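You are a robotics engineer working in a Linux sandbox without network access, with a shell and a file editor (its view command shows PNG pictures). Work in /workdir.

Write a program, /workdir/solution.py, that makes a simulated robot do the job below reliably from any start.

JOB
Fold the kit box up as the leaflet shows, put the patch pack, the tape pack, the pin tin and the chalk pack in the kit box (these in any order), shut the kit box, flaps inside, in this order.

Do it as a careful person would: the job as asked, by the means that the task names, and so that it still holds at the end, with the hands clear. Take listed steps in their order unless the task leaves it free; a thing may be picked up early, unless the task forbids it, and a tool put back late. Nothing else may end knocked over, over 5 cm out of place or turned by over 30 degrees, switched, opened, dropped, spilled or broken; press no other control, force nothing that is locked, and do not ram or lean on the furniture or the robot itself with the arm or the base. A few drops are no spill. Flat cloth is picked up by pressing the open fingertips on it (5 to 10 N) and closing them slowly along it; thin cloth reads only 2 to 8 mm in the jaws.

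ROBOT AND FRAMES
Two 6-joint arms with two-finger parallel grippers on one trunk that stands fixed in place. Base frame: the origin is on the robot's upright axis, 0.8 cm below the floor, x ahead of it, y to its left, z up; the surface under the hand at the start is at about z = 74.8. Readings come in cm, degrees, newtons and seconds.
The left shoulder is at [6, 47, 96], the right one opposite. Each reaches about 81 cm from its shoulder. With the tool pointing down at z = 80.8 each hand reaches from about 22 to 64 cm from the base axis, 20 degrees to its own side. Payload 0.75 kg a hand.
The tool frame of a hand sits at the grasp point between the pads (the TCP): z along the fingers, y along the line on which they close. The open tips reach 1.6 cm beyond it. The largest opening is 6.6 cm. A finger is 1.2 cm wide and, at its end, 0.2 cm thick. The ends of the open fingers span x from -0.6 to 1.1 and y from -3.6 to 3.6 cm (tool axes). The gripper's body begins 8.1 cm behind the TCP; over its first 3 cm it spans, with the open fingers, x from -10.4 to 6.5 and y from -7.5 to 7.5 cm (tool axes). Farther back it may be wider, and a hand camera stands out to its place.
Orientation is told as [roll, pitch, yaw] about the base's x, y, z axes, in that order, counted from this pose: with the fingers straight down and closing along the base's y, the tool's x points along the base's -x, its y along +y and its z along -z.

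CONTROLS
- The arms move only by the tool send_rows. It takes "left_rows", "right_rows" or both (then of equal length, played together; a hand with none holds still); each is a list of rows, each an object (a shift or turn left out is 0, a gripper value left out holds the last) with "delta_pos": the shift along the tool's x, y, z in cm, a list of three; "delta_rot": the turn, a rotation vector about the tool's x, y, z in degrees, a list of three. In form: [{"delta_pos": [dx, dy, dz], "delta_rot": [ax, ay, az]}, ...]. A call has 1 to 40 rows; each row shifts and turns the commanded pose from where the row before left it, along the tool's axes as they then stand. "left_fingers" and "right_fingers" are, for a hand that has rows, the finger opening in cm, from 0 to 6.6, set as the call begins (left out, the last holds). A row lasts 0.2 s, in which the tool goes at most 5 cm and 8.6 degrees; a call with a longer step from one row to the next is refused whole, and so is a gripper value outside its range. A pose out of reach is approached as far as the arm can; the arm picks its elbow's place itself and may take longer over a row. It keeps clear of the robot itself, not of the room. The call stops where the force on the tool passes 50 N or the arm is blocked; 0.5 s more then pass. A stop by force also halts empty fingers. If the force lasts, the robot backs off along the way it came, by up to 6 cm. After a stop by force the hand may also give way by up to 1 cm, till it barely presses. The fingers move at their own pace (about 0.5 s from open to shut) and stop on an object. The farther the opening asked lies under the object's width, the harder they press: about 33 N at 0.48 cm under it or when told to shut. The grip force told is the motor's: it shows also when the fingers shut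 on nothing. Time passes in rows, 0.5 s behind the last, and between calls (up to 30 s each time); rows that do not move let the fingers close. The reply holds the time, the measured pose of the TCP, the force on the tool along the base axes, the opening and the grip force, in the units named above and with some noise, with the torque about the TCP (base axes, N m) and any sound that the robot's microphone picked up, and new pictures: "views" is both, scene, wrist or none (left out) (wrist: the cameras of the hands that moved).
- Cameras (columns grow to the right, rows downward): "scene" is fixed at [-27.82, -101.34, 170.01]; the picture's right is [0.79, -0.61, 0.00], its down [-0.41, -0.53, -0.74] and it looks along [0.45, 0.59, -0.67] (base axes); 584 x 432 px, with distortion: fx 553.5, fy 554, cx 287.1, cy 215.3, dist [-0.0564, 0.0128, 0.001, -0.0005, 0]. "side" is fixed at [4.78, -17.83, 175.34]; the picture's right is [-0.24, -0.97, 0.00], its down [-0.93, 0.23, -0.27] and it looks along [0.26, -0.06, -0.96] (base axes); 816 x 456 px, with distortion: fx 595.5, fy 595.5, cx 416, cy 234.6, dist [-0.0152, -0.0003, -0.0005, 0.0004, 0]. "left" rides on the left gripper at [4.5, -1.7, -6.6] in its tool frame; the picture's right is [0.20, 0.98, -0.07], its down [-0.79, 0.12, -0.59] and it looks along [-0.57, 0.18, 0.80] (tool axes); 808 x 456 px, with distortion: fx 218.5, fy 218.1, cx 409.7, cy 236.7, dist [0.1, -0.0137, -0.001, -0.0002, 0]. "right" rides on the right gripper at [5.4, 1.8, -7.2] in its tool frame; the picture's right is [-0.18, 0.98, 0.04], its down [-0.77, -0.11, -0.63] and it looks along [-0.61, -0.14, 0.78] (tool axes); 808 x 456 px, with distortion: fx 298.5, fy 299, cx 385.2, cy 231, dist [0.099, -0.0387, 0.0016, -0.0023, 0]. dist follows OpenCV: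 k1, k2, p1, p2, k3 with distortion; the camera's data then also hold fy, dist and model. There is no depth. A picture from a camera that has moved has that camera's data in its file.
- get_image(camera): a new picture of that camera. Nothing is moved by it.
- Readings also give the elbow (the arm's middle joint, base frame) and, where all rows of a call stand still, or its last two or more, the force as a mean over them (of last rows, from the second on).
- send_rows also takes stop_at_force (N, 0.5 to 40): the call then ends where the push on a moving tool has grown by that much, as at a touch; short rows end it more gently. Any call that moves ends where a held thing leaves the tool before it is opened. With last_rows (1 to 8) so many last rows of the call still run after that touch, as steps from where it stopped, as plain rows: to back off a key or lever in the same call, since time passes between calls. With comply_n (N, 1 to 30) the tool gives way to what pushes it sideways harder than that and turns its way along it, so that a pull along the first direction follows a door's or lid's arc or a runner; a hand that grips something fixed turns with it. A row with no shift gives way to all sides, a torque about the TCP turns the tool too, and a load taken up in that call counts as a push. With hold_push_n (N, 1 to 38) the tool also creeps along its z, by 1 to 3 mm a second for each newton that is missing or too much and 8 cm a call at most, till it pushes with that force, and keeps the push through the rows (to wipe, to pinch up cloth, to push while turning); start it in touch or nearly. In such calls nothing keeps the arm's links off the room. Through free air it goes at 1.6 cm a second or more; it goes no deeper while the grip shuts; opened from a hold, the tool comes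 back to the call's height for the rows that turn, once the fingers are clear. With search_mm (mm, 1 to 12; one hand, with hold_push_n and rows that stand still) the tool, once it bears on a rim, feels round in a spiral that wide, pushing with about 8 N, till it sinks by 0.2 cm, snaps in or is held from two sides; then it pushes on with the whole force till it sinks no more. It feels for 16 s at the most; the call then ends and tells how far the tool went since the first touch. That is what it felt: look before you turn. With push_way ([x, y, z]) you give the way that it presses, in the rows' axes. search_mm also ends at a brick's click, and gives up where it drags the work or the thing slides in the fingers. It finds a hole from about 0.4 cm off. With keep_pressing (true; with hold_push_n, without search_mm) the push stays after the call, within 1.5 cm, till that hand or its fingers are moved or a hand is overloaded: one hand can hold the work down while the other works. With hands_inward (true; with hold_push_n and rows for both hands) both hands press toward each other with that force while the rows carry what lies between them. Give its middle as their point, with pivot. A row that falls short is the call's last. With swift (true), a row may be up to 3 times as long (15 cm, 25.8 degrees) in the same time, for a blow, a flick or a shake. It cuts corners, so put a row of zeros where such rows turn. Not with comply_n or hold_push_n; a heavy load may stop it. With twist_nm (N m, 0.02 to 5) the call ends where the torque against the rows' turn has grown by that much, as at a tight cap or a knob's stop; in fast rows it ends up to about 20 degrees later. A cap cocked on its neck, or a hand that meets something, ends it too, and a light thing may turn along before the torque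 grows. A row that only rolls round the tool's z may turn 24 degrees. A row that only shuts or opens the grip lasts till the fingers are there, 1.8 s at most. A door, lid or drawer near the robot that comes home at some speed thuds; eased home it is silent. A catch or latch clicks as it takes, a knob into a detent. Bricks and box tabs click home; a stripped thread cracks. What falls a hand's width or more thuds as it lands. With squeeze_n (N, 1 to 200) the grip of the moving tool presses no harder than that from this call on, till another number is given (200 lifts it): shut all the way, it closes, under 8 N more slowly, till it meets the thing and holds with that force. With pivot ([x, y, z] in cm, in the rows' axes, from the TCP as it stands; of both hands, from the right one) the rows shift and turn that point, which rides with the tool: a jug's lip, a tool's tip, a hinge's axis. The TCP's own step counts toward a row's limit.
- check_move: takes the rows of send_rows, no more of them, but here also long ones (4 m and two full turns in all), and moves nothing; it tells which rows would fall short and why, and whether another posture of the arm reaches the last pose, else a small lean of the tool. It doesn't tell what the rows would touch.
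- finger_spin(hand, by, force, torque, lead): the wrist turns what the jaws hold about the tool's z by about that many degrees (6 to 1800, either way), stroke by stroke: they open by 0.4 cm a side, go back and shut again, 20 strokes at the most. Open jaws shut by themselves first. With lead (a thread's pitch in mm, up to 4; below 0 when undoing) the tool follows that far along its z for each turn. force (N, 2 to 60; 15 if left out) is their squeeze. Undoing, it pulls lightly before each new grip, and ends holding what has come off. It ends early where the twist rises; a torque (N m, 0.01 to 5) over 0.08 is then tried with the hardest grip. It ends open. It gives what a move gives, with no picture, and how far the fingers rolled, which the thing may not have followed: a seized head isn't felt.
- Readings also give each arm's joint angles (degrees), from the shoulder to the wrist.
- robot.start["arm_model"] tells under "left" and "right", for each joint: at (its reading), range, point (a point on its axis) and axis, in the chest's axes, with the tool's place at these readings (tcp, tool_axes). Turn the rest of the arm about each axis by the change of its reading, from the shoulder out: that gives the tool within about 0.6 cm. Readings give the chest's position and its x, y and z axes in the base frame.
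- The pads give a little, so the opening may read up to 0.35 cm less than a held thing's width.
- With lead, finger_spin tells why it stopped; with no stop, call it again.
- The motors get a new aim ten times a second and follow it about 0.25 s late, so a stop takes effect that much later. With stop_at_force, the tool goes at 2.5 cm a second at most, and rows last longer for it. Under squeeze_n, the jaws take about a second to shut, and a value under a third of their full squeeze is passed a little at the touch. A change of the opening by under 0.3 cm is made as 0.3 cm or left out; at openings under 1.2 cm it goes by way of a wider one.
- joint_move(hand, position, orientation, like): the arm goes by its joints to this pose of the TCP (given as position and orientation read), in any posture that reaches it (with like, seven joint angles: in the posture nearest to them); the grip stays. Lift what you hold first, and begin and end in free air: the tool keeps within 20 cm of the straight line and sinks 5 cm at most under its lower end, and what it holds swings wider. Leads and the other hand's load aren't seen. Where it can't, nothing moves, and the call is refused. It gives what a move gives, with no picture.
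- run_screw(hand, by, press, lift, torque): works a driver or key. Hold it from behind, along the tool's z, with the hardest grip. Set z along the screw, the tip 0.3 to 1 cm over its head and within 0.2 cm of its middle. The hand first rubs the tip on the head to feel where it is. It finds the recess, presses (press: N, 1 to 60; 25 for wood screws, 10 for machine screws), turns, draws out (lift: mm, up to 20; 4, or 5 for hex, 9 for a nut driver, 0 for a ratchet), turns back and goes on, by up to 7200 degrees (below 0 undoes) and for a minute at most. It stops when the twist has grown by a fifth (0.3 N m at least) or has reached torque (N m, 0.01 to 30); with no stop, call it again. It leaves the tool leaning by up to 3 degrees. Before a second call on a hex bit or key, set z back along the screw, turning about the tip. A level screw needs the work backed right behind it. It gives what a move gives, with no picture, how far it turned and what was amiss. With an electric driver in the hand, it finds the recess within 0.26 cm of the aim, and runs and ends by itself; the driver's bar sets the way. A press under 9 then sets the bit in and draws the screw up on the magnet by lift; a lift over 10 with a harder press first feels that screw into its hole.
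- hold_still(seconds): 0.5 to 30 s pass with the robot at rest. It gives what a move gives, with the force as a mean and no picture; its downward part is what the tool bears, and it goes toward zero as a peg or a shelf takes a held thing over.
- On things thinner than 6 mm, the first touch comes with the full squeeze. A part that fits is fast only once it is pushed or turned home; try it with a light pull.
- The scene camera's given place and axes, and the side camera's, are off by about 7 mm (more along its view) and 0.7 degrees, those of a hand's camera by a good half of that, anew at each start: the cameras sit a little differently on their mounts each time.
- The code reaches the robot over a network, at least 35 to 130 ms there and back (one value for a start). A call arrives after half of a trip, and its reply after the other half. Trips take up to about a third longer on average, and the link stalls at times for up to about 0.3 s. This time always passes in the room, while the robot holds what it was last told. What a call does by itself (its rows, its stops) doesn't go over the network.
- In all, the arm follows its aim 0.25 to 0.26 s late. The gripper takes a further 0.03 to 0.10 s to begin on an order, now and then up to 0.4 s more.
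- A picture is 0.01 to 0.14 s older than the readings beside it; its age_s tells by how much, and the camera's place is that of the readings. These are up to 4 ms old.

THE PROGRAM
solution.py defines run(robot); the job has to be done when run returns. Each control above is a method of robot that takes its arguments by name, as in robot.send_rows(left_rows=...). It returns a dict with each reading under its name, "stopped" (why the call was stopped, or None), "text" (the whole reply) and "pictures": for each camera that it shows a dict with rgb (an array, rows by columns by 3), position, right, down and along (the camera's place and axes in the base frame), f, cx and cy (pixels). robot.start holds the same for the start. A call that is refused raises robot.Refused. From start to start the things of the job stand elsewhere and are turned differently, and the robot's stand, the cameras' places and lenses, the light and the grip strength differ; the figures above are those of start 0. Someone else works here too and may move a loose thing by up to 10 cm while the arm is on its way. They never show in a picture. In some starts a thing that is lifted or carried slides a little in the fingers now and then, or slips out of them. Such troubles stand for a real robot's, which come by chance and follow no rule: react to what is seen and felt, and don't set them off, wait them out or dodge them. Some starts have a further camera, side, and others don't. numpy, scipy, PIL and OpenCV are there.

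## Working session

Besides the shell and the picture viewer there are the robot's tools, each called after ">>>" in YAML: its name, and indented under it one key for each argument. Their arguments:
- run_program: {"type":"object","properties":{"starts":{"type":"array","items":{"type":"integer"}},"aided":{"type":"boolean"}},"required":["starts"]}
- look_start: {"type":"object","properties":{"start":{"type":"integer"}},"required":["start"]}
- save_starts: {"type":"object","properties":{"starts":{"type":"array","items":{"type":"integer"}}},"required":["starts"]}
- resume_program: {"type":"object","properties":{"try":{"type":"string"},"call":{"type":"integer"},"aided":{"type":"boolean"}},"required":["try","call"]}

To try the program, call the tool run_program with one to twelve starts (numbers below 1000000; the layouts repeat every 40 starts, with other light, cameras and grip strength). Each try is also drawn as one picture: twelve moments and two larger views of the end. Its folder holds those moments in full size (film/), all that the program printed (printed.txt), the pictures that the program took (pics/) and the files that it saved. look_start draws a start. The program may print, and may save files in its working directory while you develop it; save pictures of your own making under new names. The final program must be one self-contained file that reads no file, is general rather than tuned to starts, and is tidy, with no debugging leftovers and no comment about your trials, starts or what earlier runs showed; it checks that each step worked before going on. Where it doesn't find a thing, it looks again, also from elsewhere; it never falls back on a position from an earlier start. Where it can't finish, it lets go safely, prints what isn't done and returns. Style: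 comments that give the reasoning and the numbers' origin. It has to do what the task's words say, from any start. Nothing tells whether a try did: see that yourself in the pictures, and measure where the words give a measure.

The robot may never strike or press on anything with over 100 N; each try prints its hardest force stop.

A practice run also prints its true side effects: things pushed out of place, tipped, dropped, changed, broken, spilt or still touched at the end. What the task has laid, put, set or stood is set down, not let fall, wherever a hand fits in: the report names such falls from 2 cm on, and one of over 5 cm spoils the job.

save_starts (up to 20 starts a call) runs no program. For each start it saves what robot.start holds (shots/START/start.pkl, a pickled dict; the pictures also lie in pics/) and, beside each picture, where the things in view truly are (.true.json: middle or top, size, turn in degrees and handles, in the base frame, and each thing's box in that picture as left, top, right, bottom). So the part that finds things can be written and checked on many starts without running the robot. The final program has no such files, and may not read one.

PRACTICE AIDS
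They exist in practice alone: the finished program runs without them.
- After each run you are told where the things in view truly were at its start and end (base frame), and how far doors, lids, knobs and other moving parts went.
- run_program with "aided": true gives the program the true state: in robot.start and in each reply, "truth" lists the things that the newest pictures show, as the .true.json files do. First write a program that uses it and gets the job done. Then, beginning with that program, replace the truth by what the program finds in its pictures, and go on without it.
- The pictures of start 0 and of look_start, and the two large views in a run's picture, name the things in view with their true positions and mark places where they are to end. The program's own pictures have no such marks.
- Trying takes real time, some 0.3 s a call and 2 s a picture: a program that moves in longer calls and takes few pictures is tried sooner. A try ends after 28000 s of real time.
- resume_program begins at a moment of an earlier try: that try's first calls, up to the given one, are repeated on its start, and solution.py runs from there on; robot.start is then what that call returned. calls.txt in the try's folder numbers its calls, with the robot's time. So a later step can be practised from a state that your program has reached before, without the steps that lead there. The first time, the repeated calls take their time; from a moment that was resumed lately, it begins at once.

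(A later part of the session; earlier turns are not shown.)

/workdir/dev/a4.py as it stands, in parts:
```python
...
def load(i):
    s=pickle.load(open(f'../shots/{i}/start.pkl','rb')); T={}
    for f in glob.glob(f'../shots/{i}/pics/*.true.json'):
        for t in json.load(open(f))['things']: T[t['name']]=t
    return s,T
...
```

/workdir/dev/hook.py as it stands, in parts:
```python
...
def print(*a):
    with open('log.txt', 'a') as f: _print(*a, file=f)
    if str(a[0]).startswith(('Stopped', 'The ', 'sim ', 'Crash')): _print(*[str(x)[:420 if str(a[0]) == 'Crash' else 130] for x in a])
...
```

View /workdir/runs/099_start253/film.png

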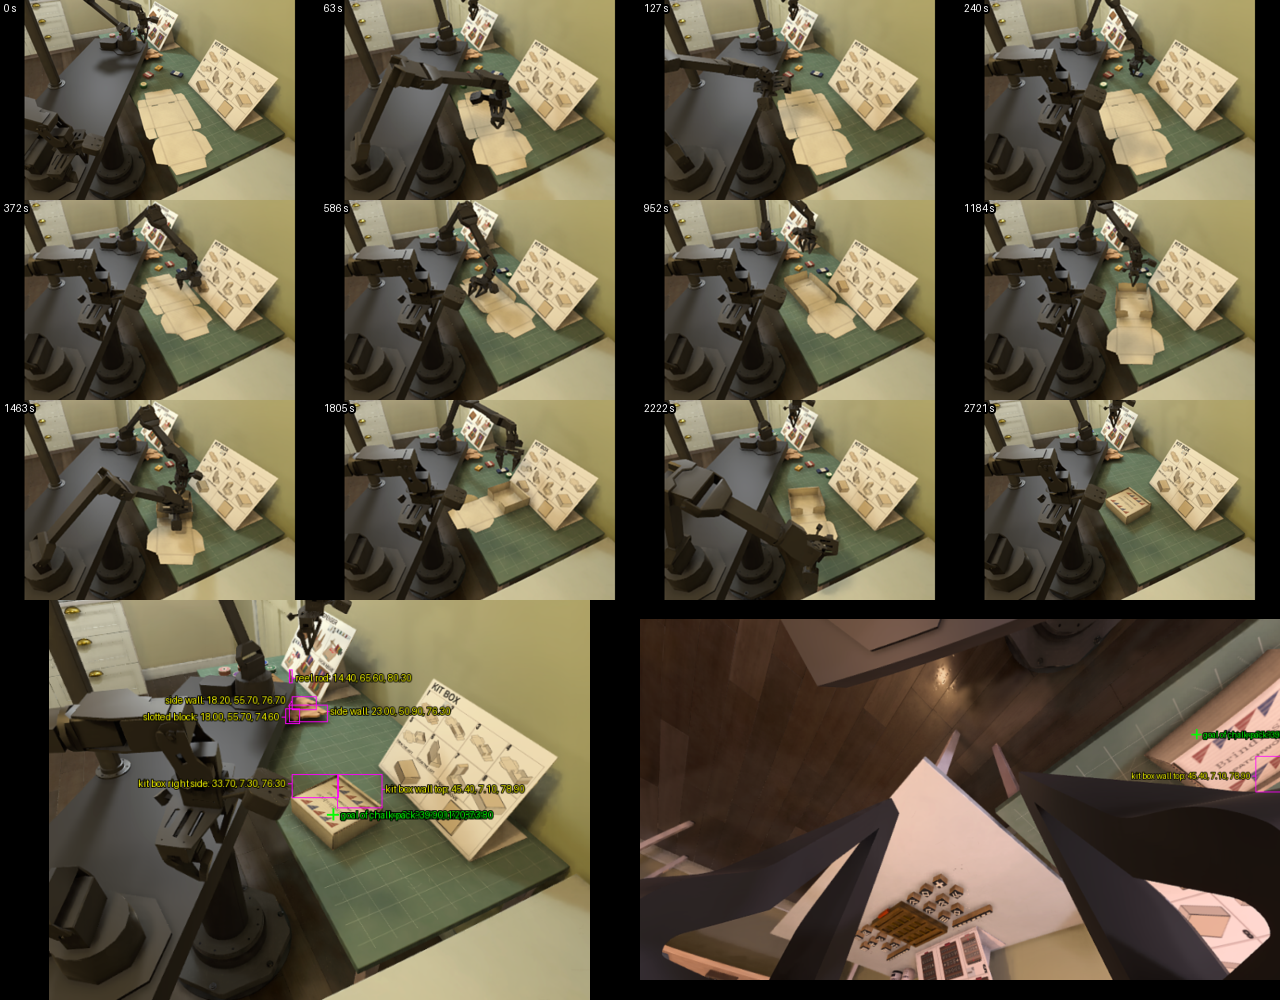

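```bash
cd /workdir && python3 - <<'E'
import glob,json,cv2,numpy as np
END={240:(37.7,-12.9,77.5),242:(40.8,-10.2,76),245:(36.9,-6.6,78),246:(38.5,-12.9,76),251:(41,-10.2,76),253:(40,1.4,76),256:(39.6,-5.2,77),257:(38.4,-4.8,77),262:(39.1,-3.7,78),274:(36.9,-5.9,77)}
T=[]
for s,c in END.items():
    P=sorted(glob.glob(f'runs/099_start{s}/pics/*.png'),key=lambda p:int(p.split('/')[-1].split('_')[0]))[-2:]
    print(s,[p.split('/')[-1] for p in P],open(f'runs/099_start{s}/calls.txt').read().splitlines()[-1][:60])
    for p in P:
        j=json.load(open(p[:-3]+'json')); im=cv2.imread(p); d=np.array(c)-j['position']; z=d@j['along']; f=j.get('f',j.get('fx'))
        u,v=j['cx']+f*(d@j['right'])/z,j['cy']+f*(d@j['down'])/z; r=f*15/z; k=190/r
        t=cv2.warpAffine(im,np.float32([[k,0,190-k*u],[0,k,170-k*v]]),(380,340),flags=cv2.INTER_CUBIC); cv2.putText(t,str(s),(4,20),0,.7,(0,255,255),2); T.append(t)
cv2.imwrite('pics/end099.png',np.vstack([np.hstack(T[i:i+4]) for i in range(0,20,4)]))
E
cmp solution.py runs/099_start240/solution.py && echo same; grep -n -i -E "start [0-9]|earlier run|trial|todo|xxx|practice|aided" solution.py | head
```

```text
240 ['1278_right.png', '1281_left.png'] 1216 2493.2 s send_rows
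242 ['1373_right.png', '1376_left.png'] 1311 2581.9 s send_rows
245 ['1252_right.png', '1255_left.png'] 1189 2637.1 s send_rows
246 ['1243_right.png', '1246_left.png'] 1182 2424.3 s send_rows
251 ['1321_right.png', '1324_left.png'] 1259 2543.8 s send_rows
253 ['1384_left.png', '1388_right.png'] 1322 2720.6 s send_rows
256 ['1196_right.png', '1199_left.png'] 1134 2379.2 s send_rows
257 ['1194_right.png', '1197_left.png'] 1134 2244.0 s send_rows
262 ['1159_right.png', '1162_left.png'] 1100 2214.2 s send_rows
274 ['1231_right.png', '1234_left.png'] 1169 2382.6 s send_rows
same
```

View /workdir/pics/end099.png

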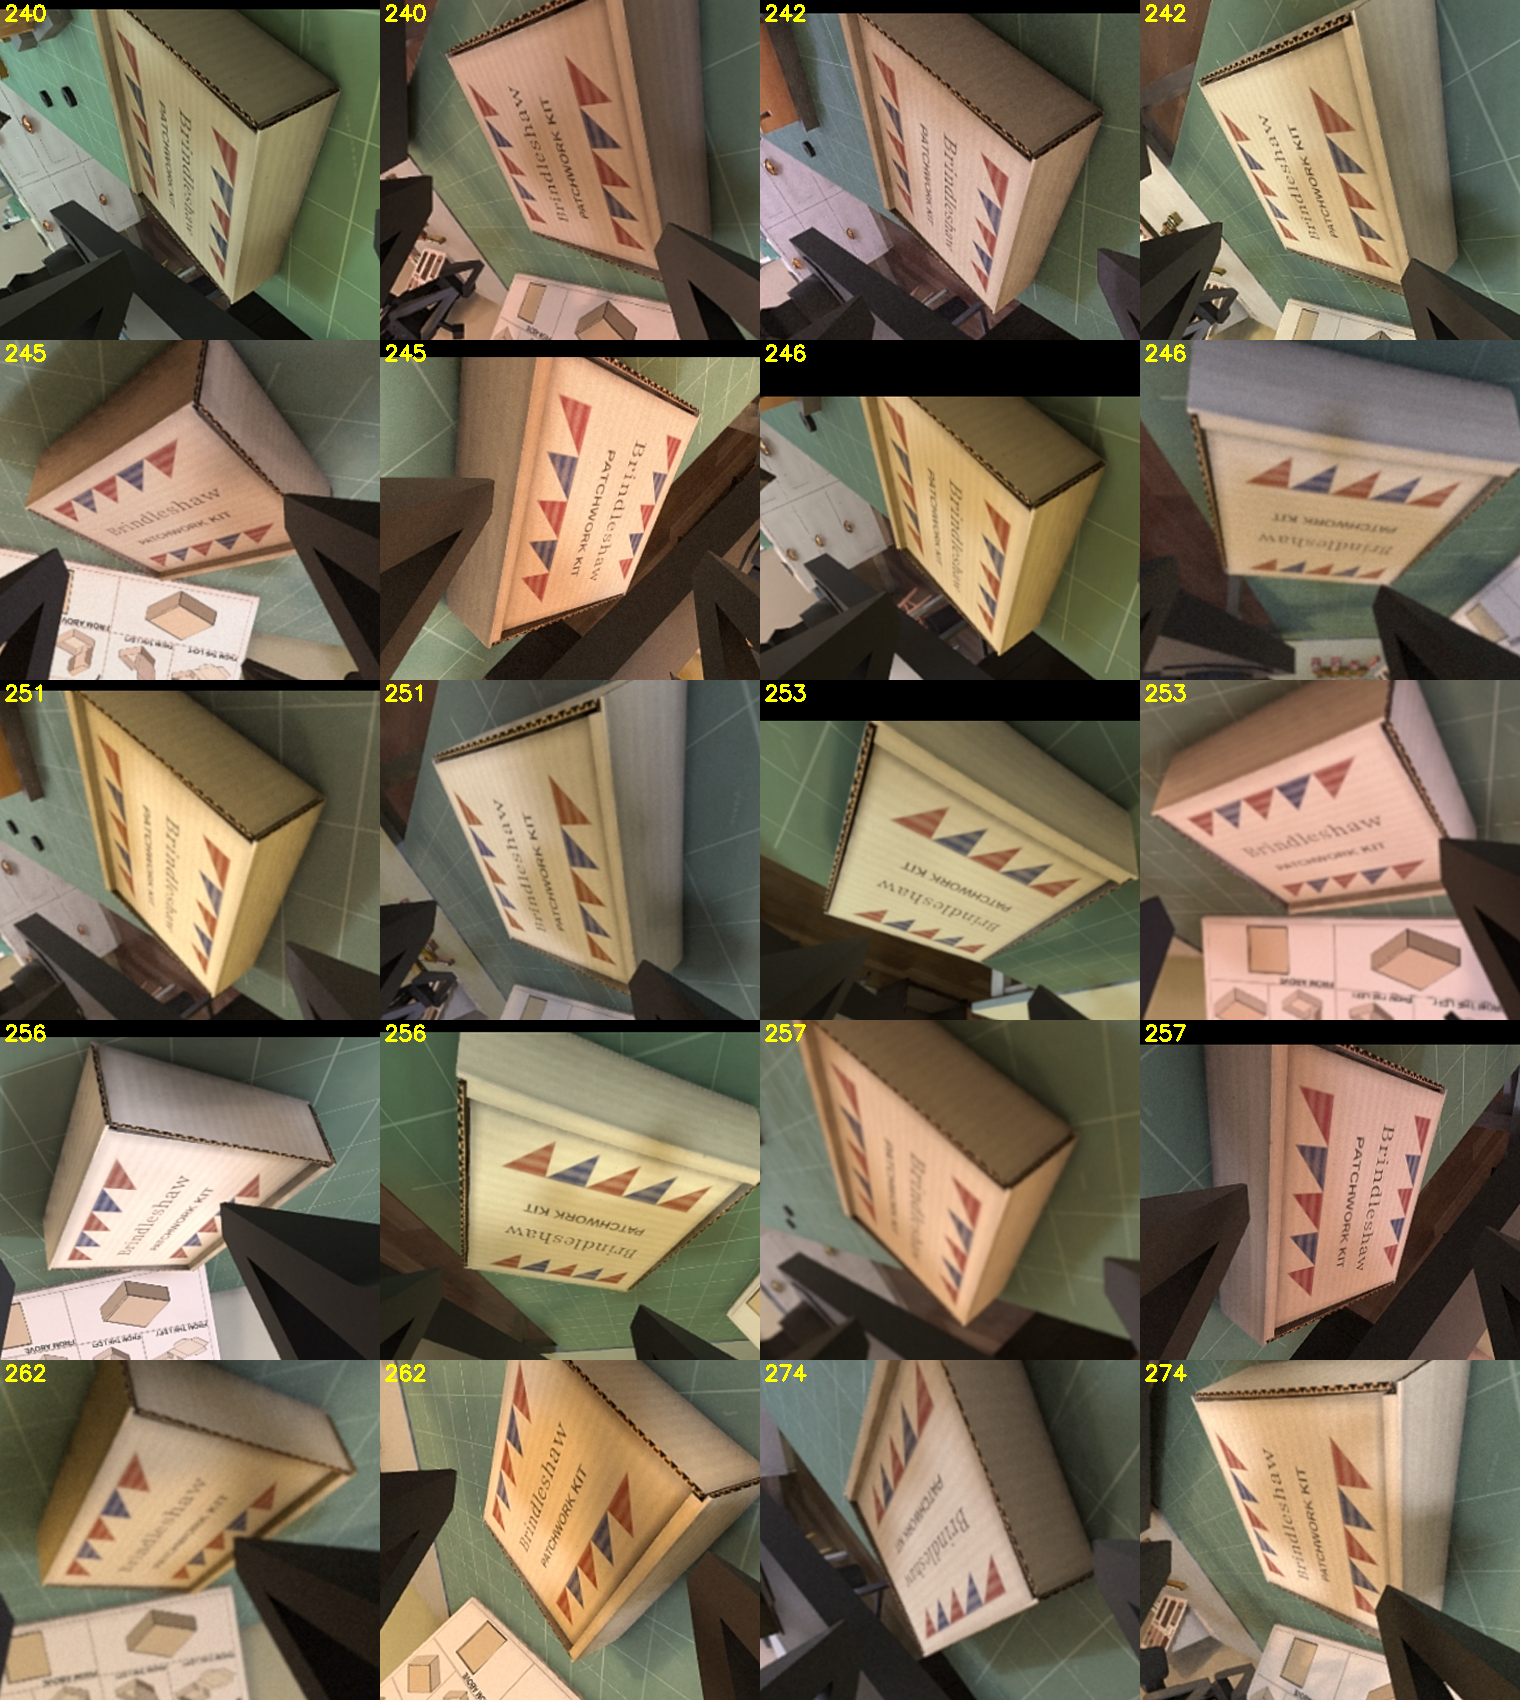

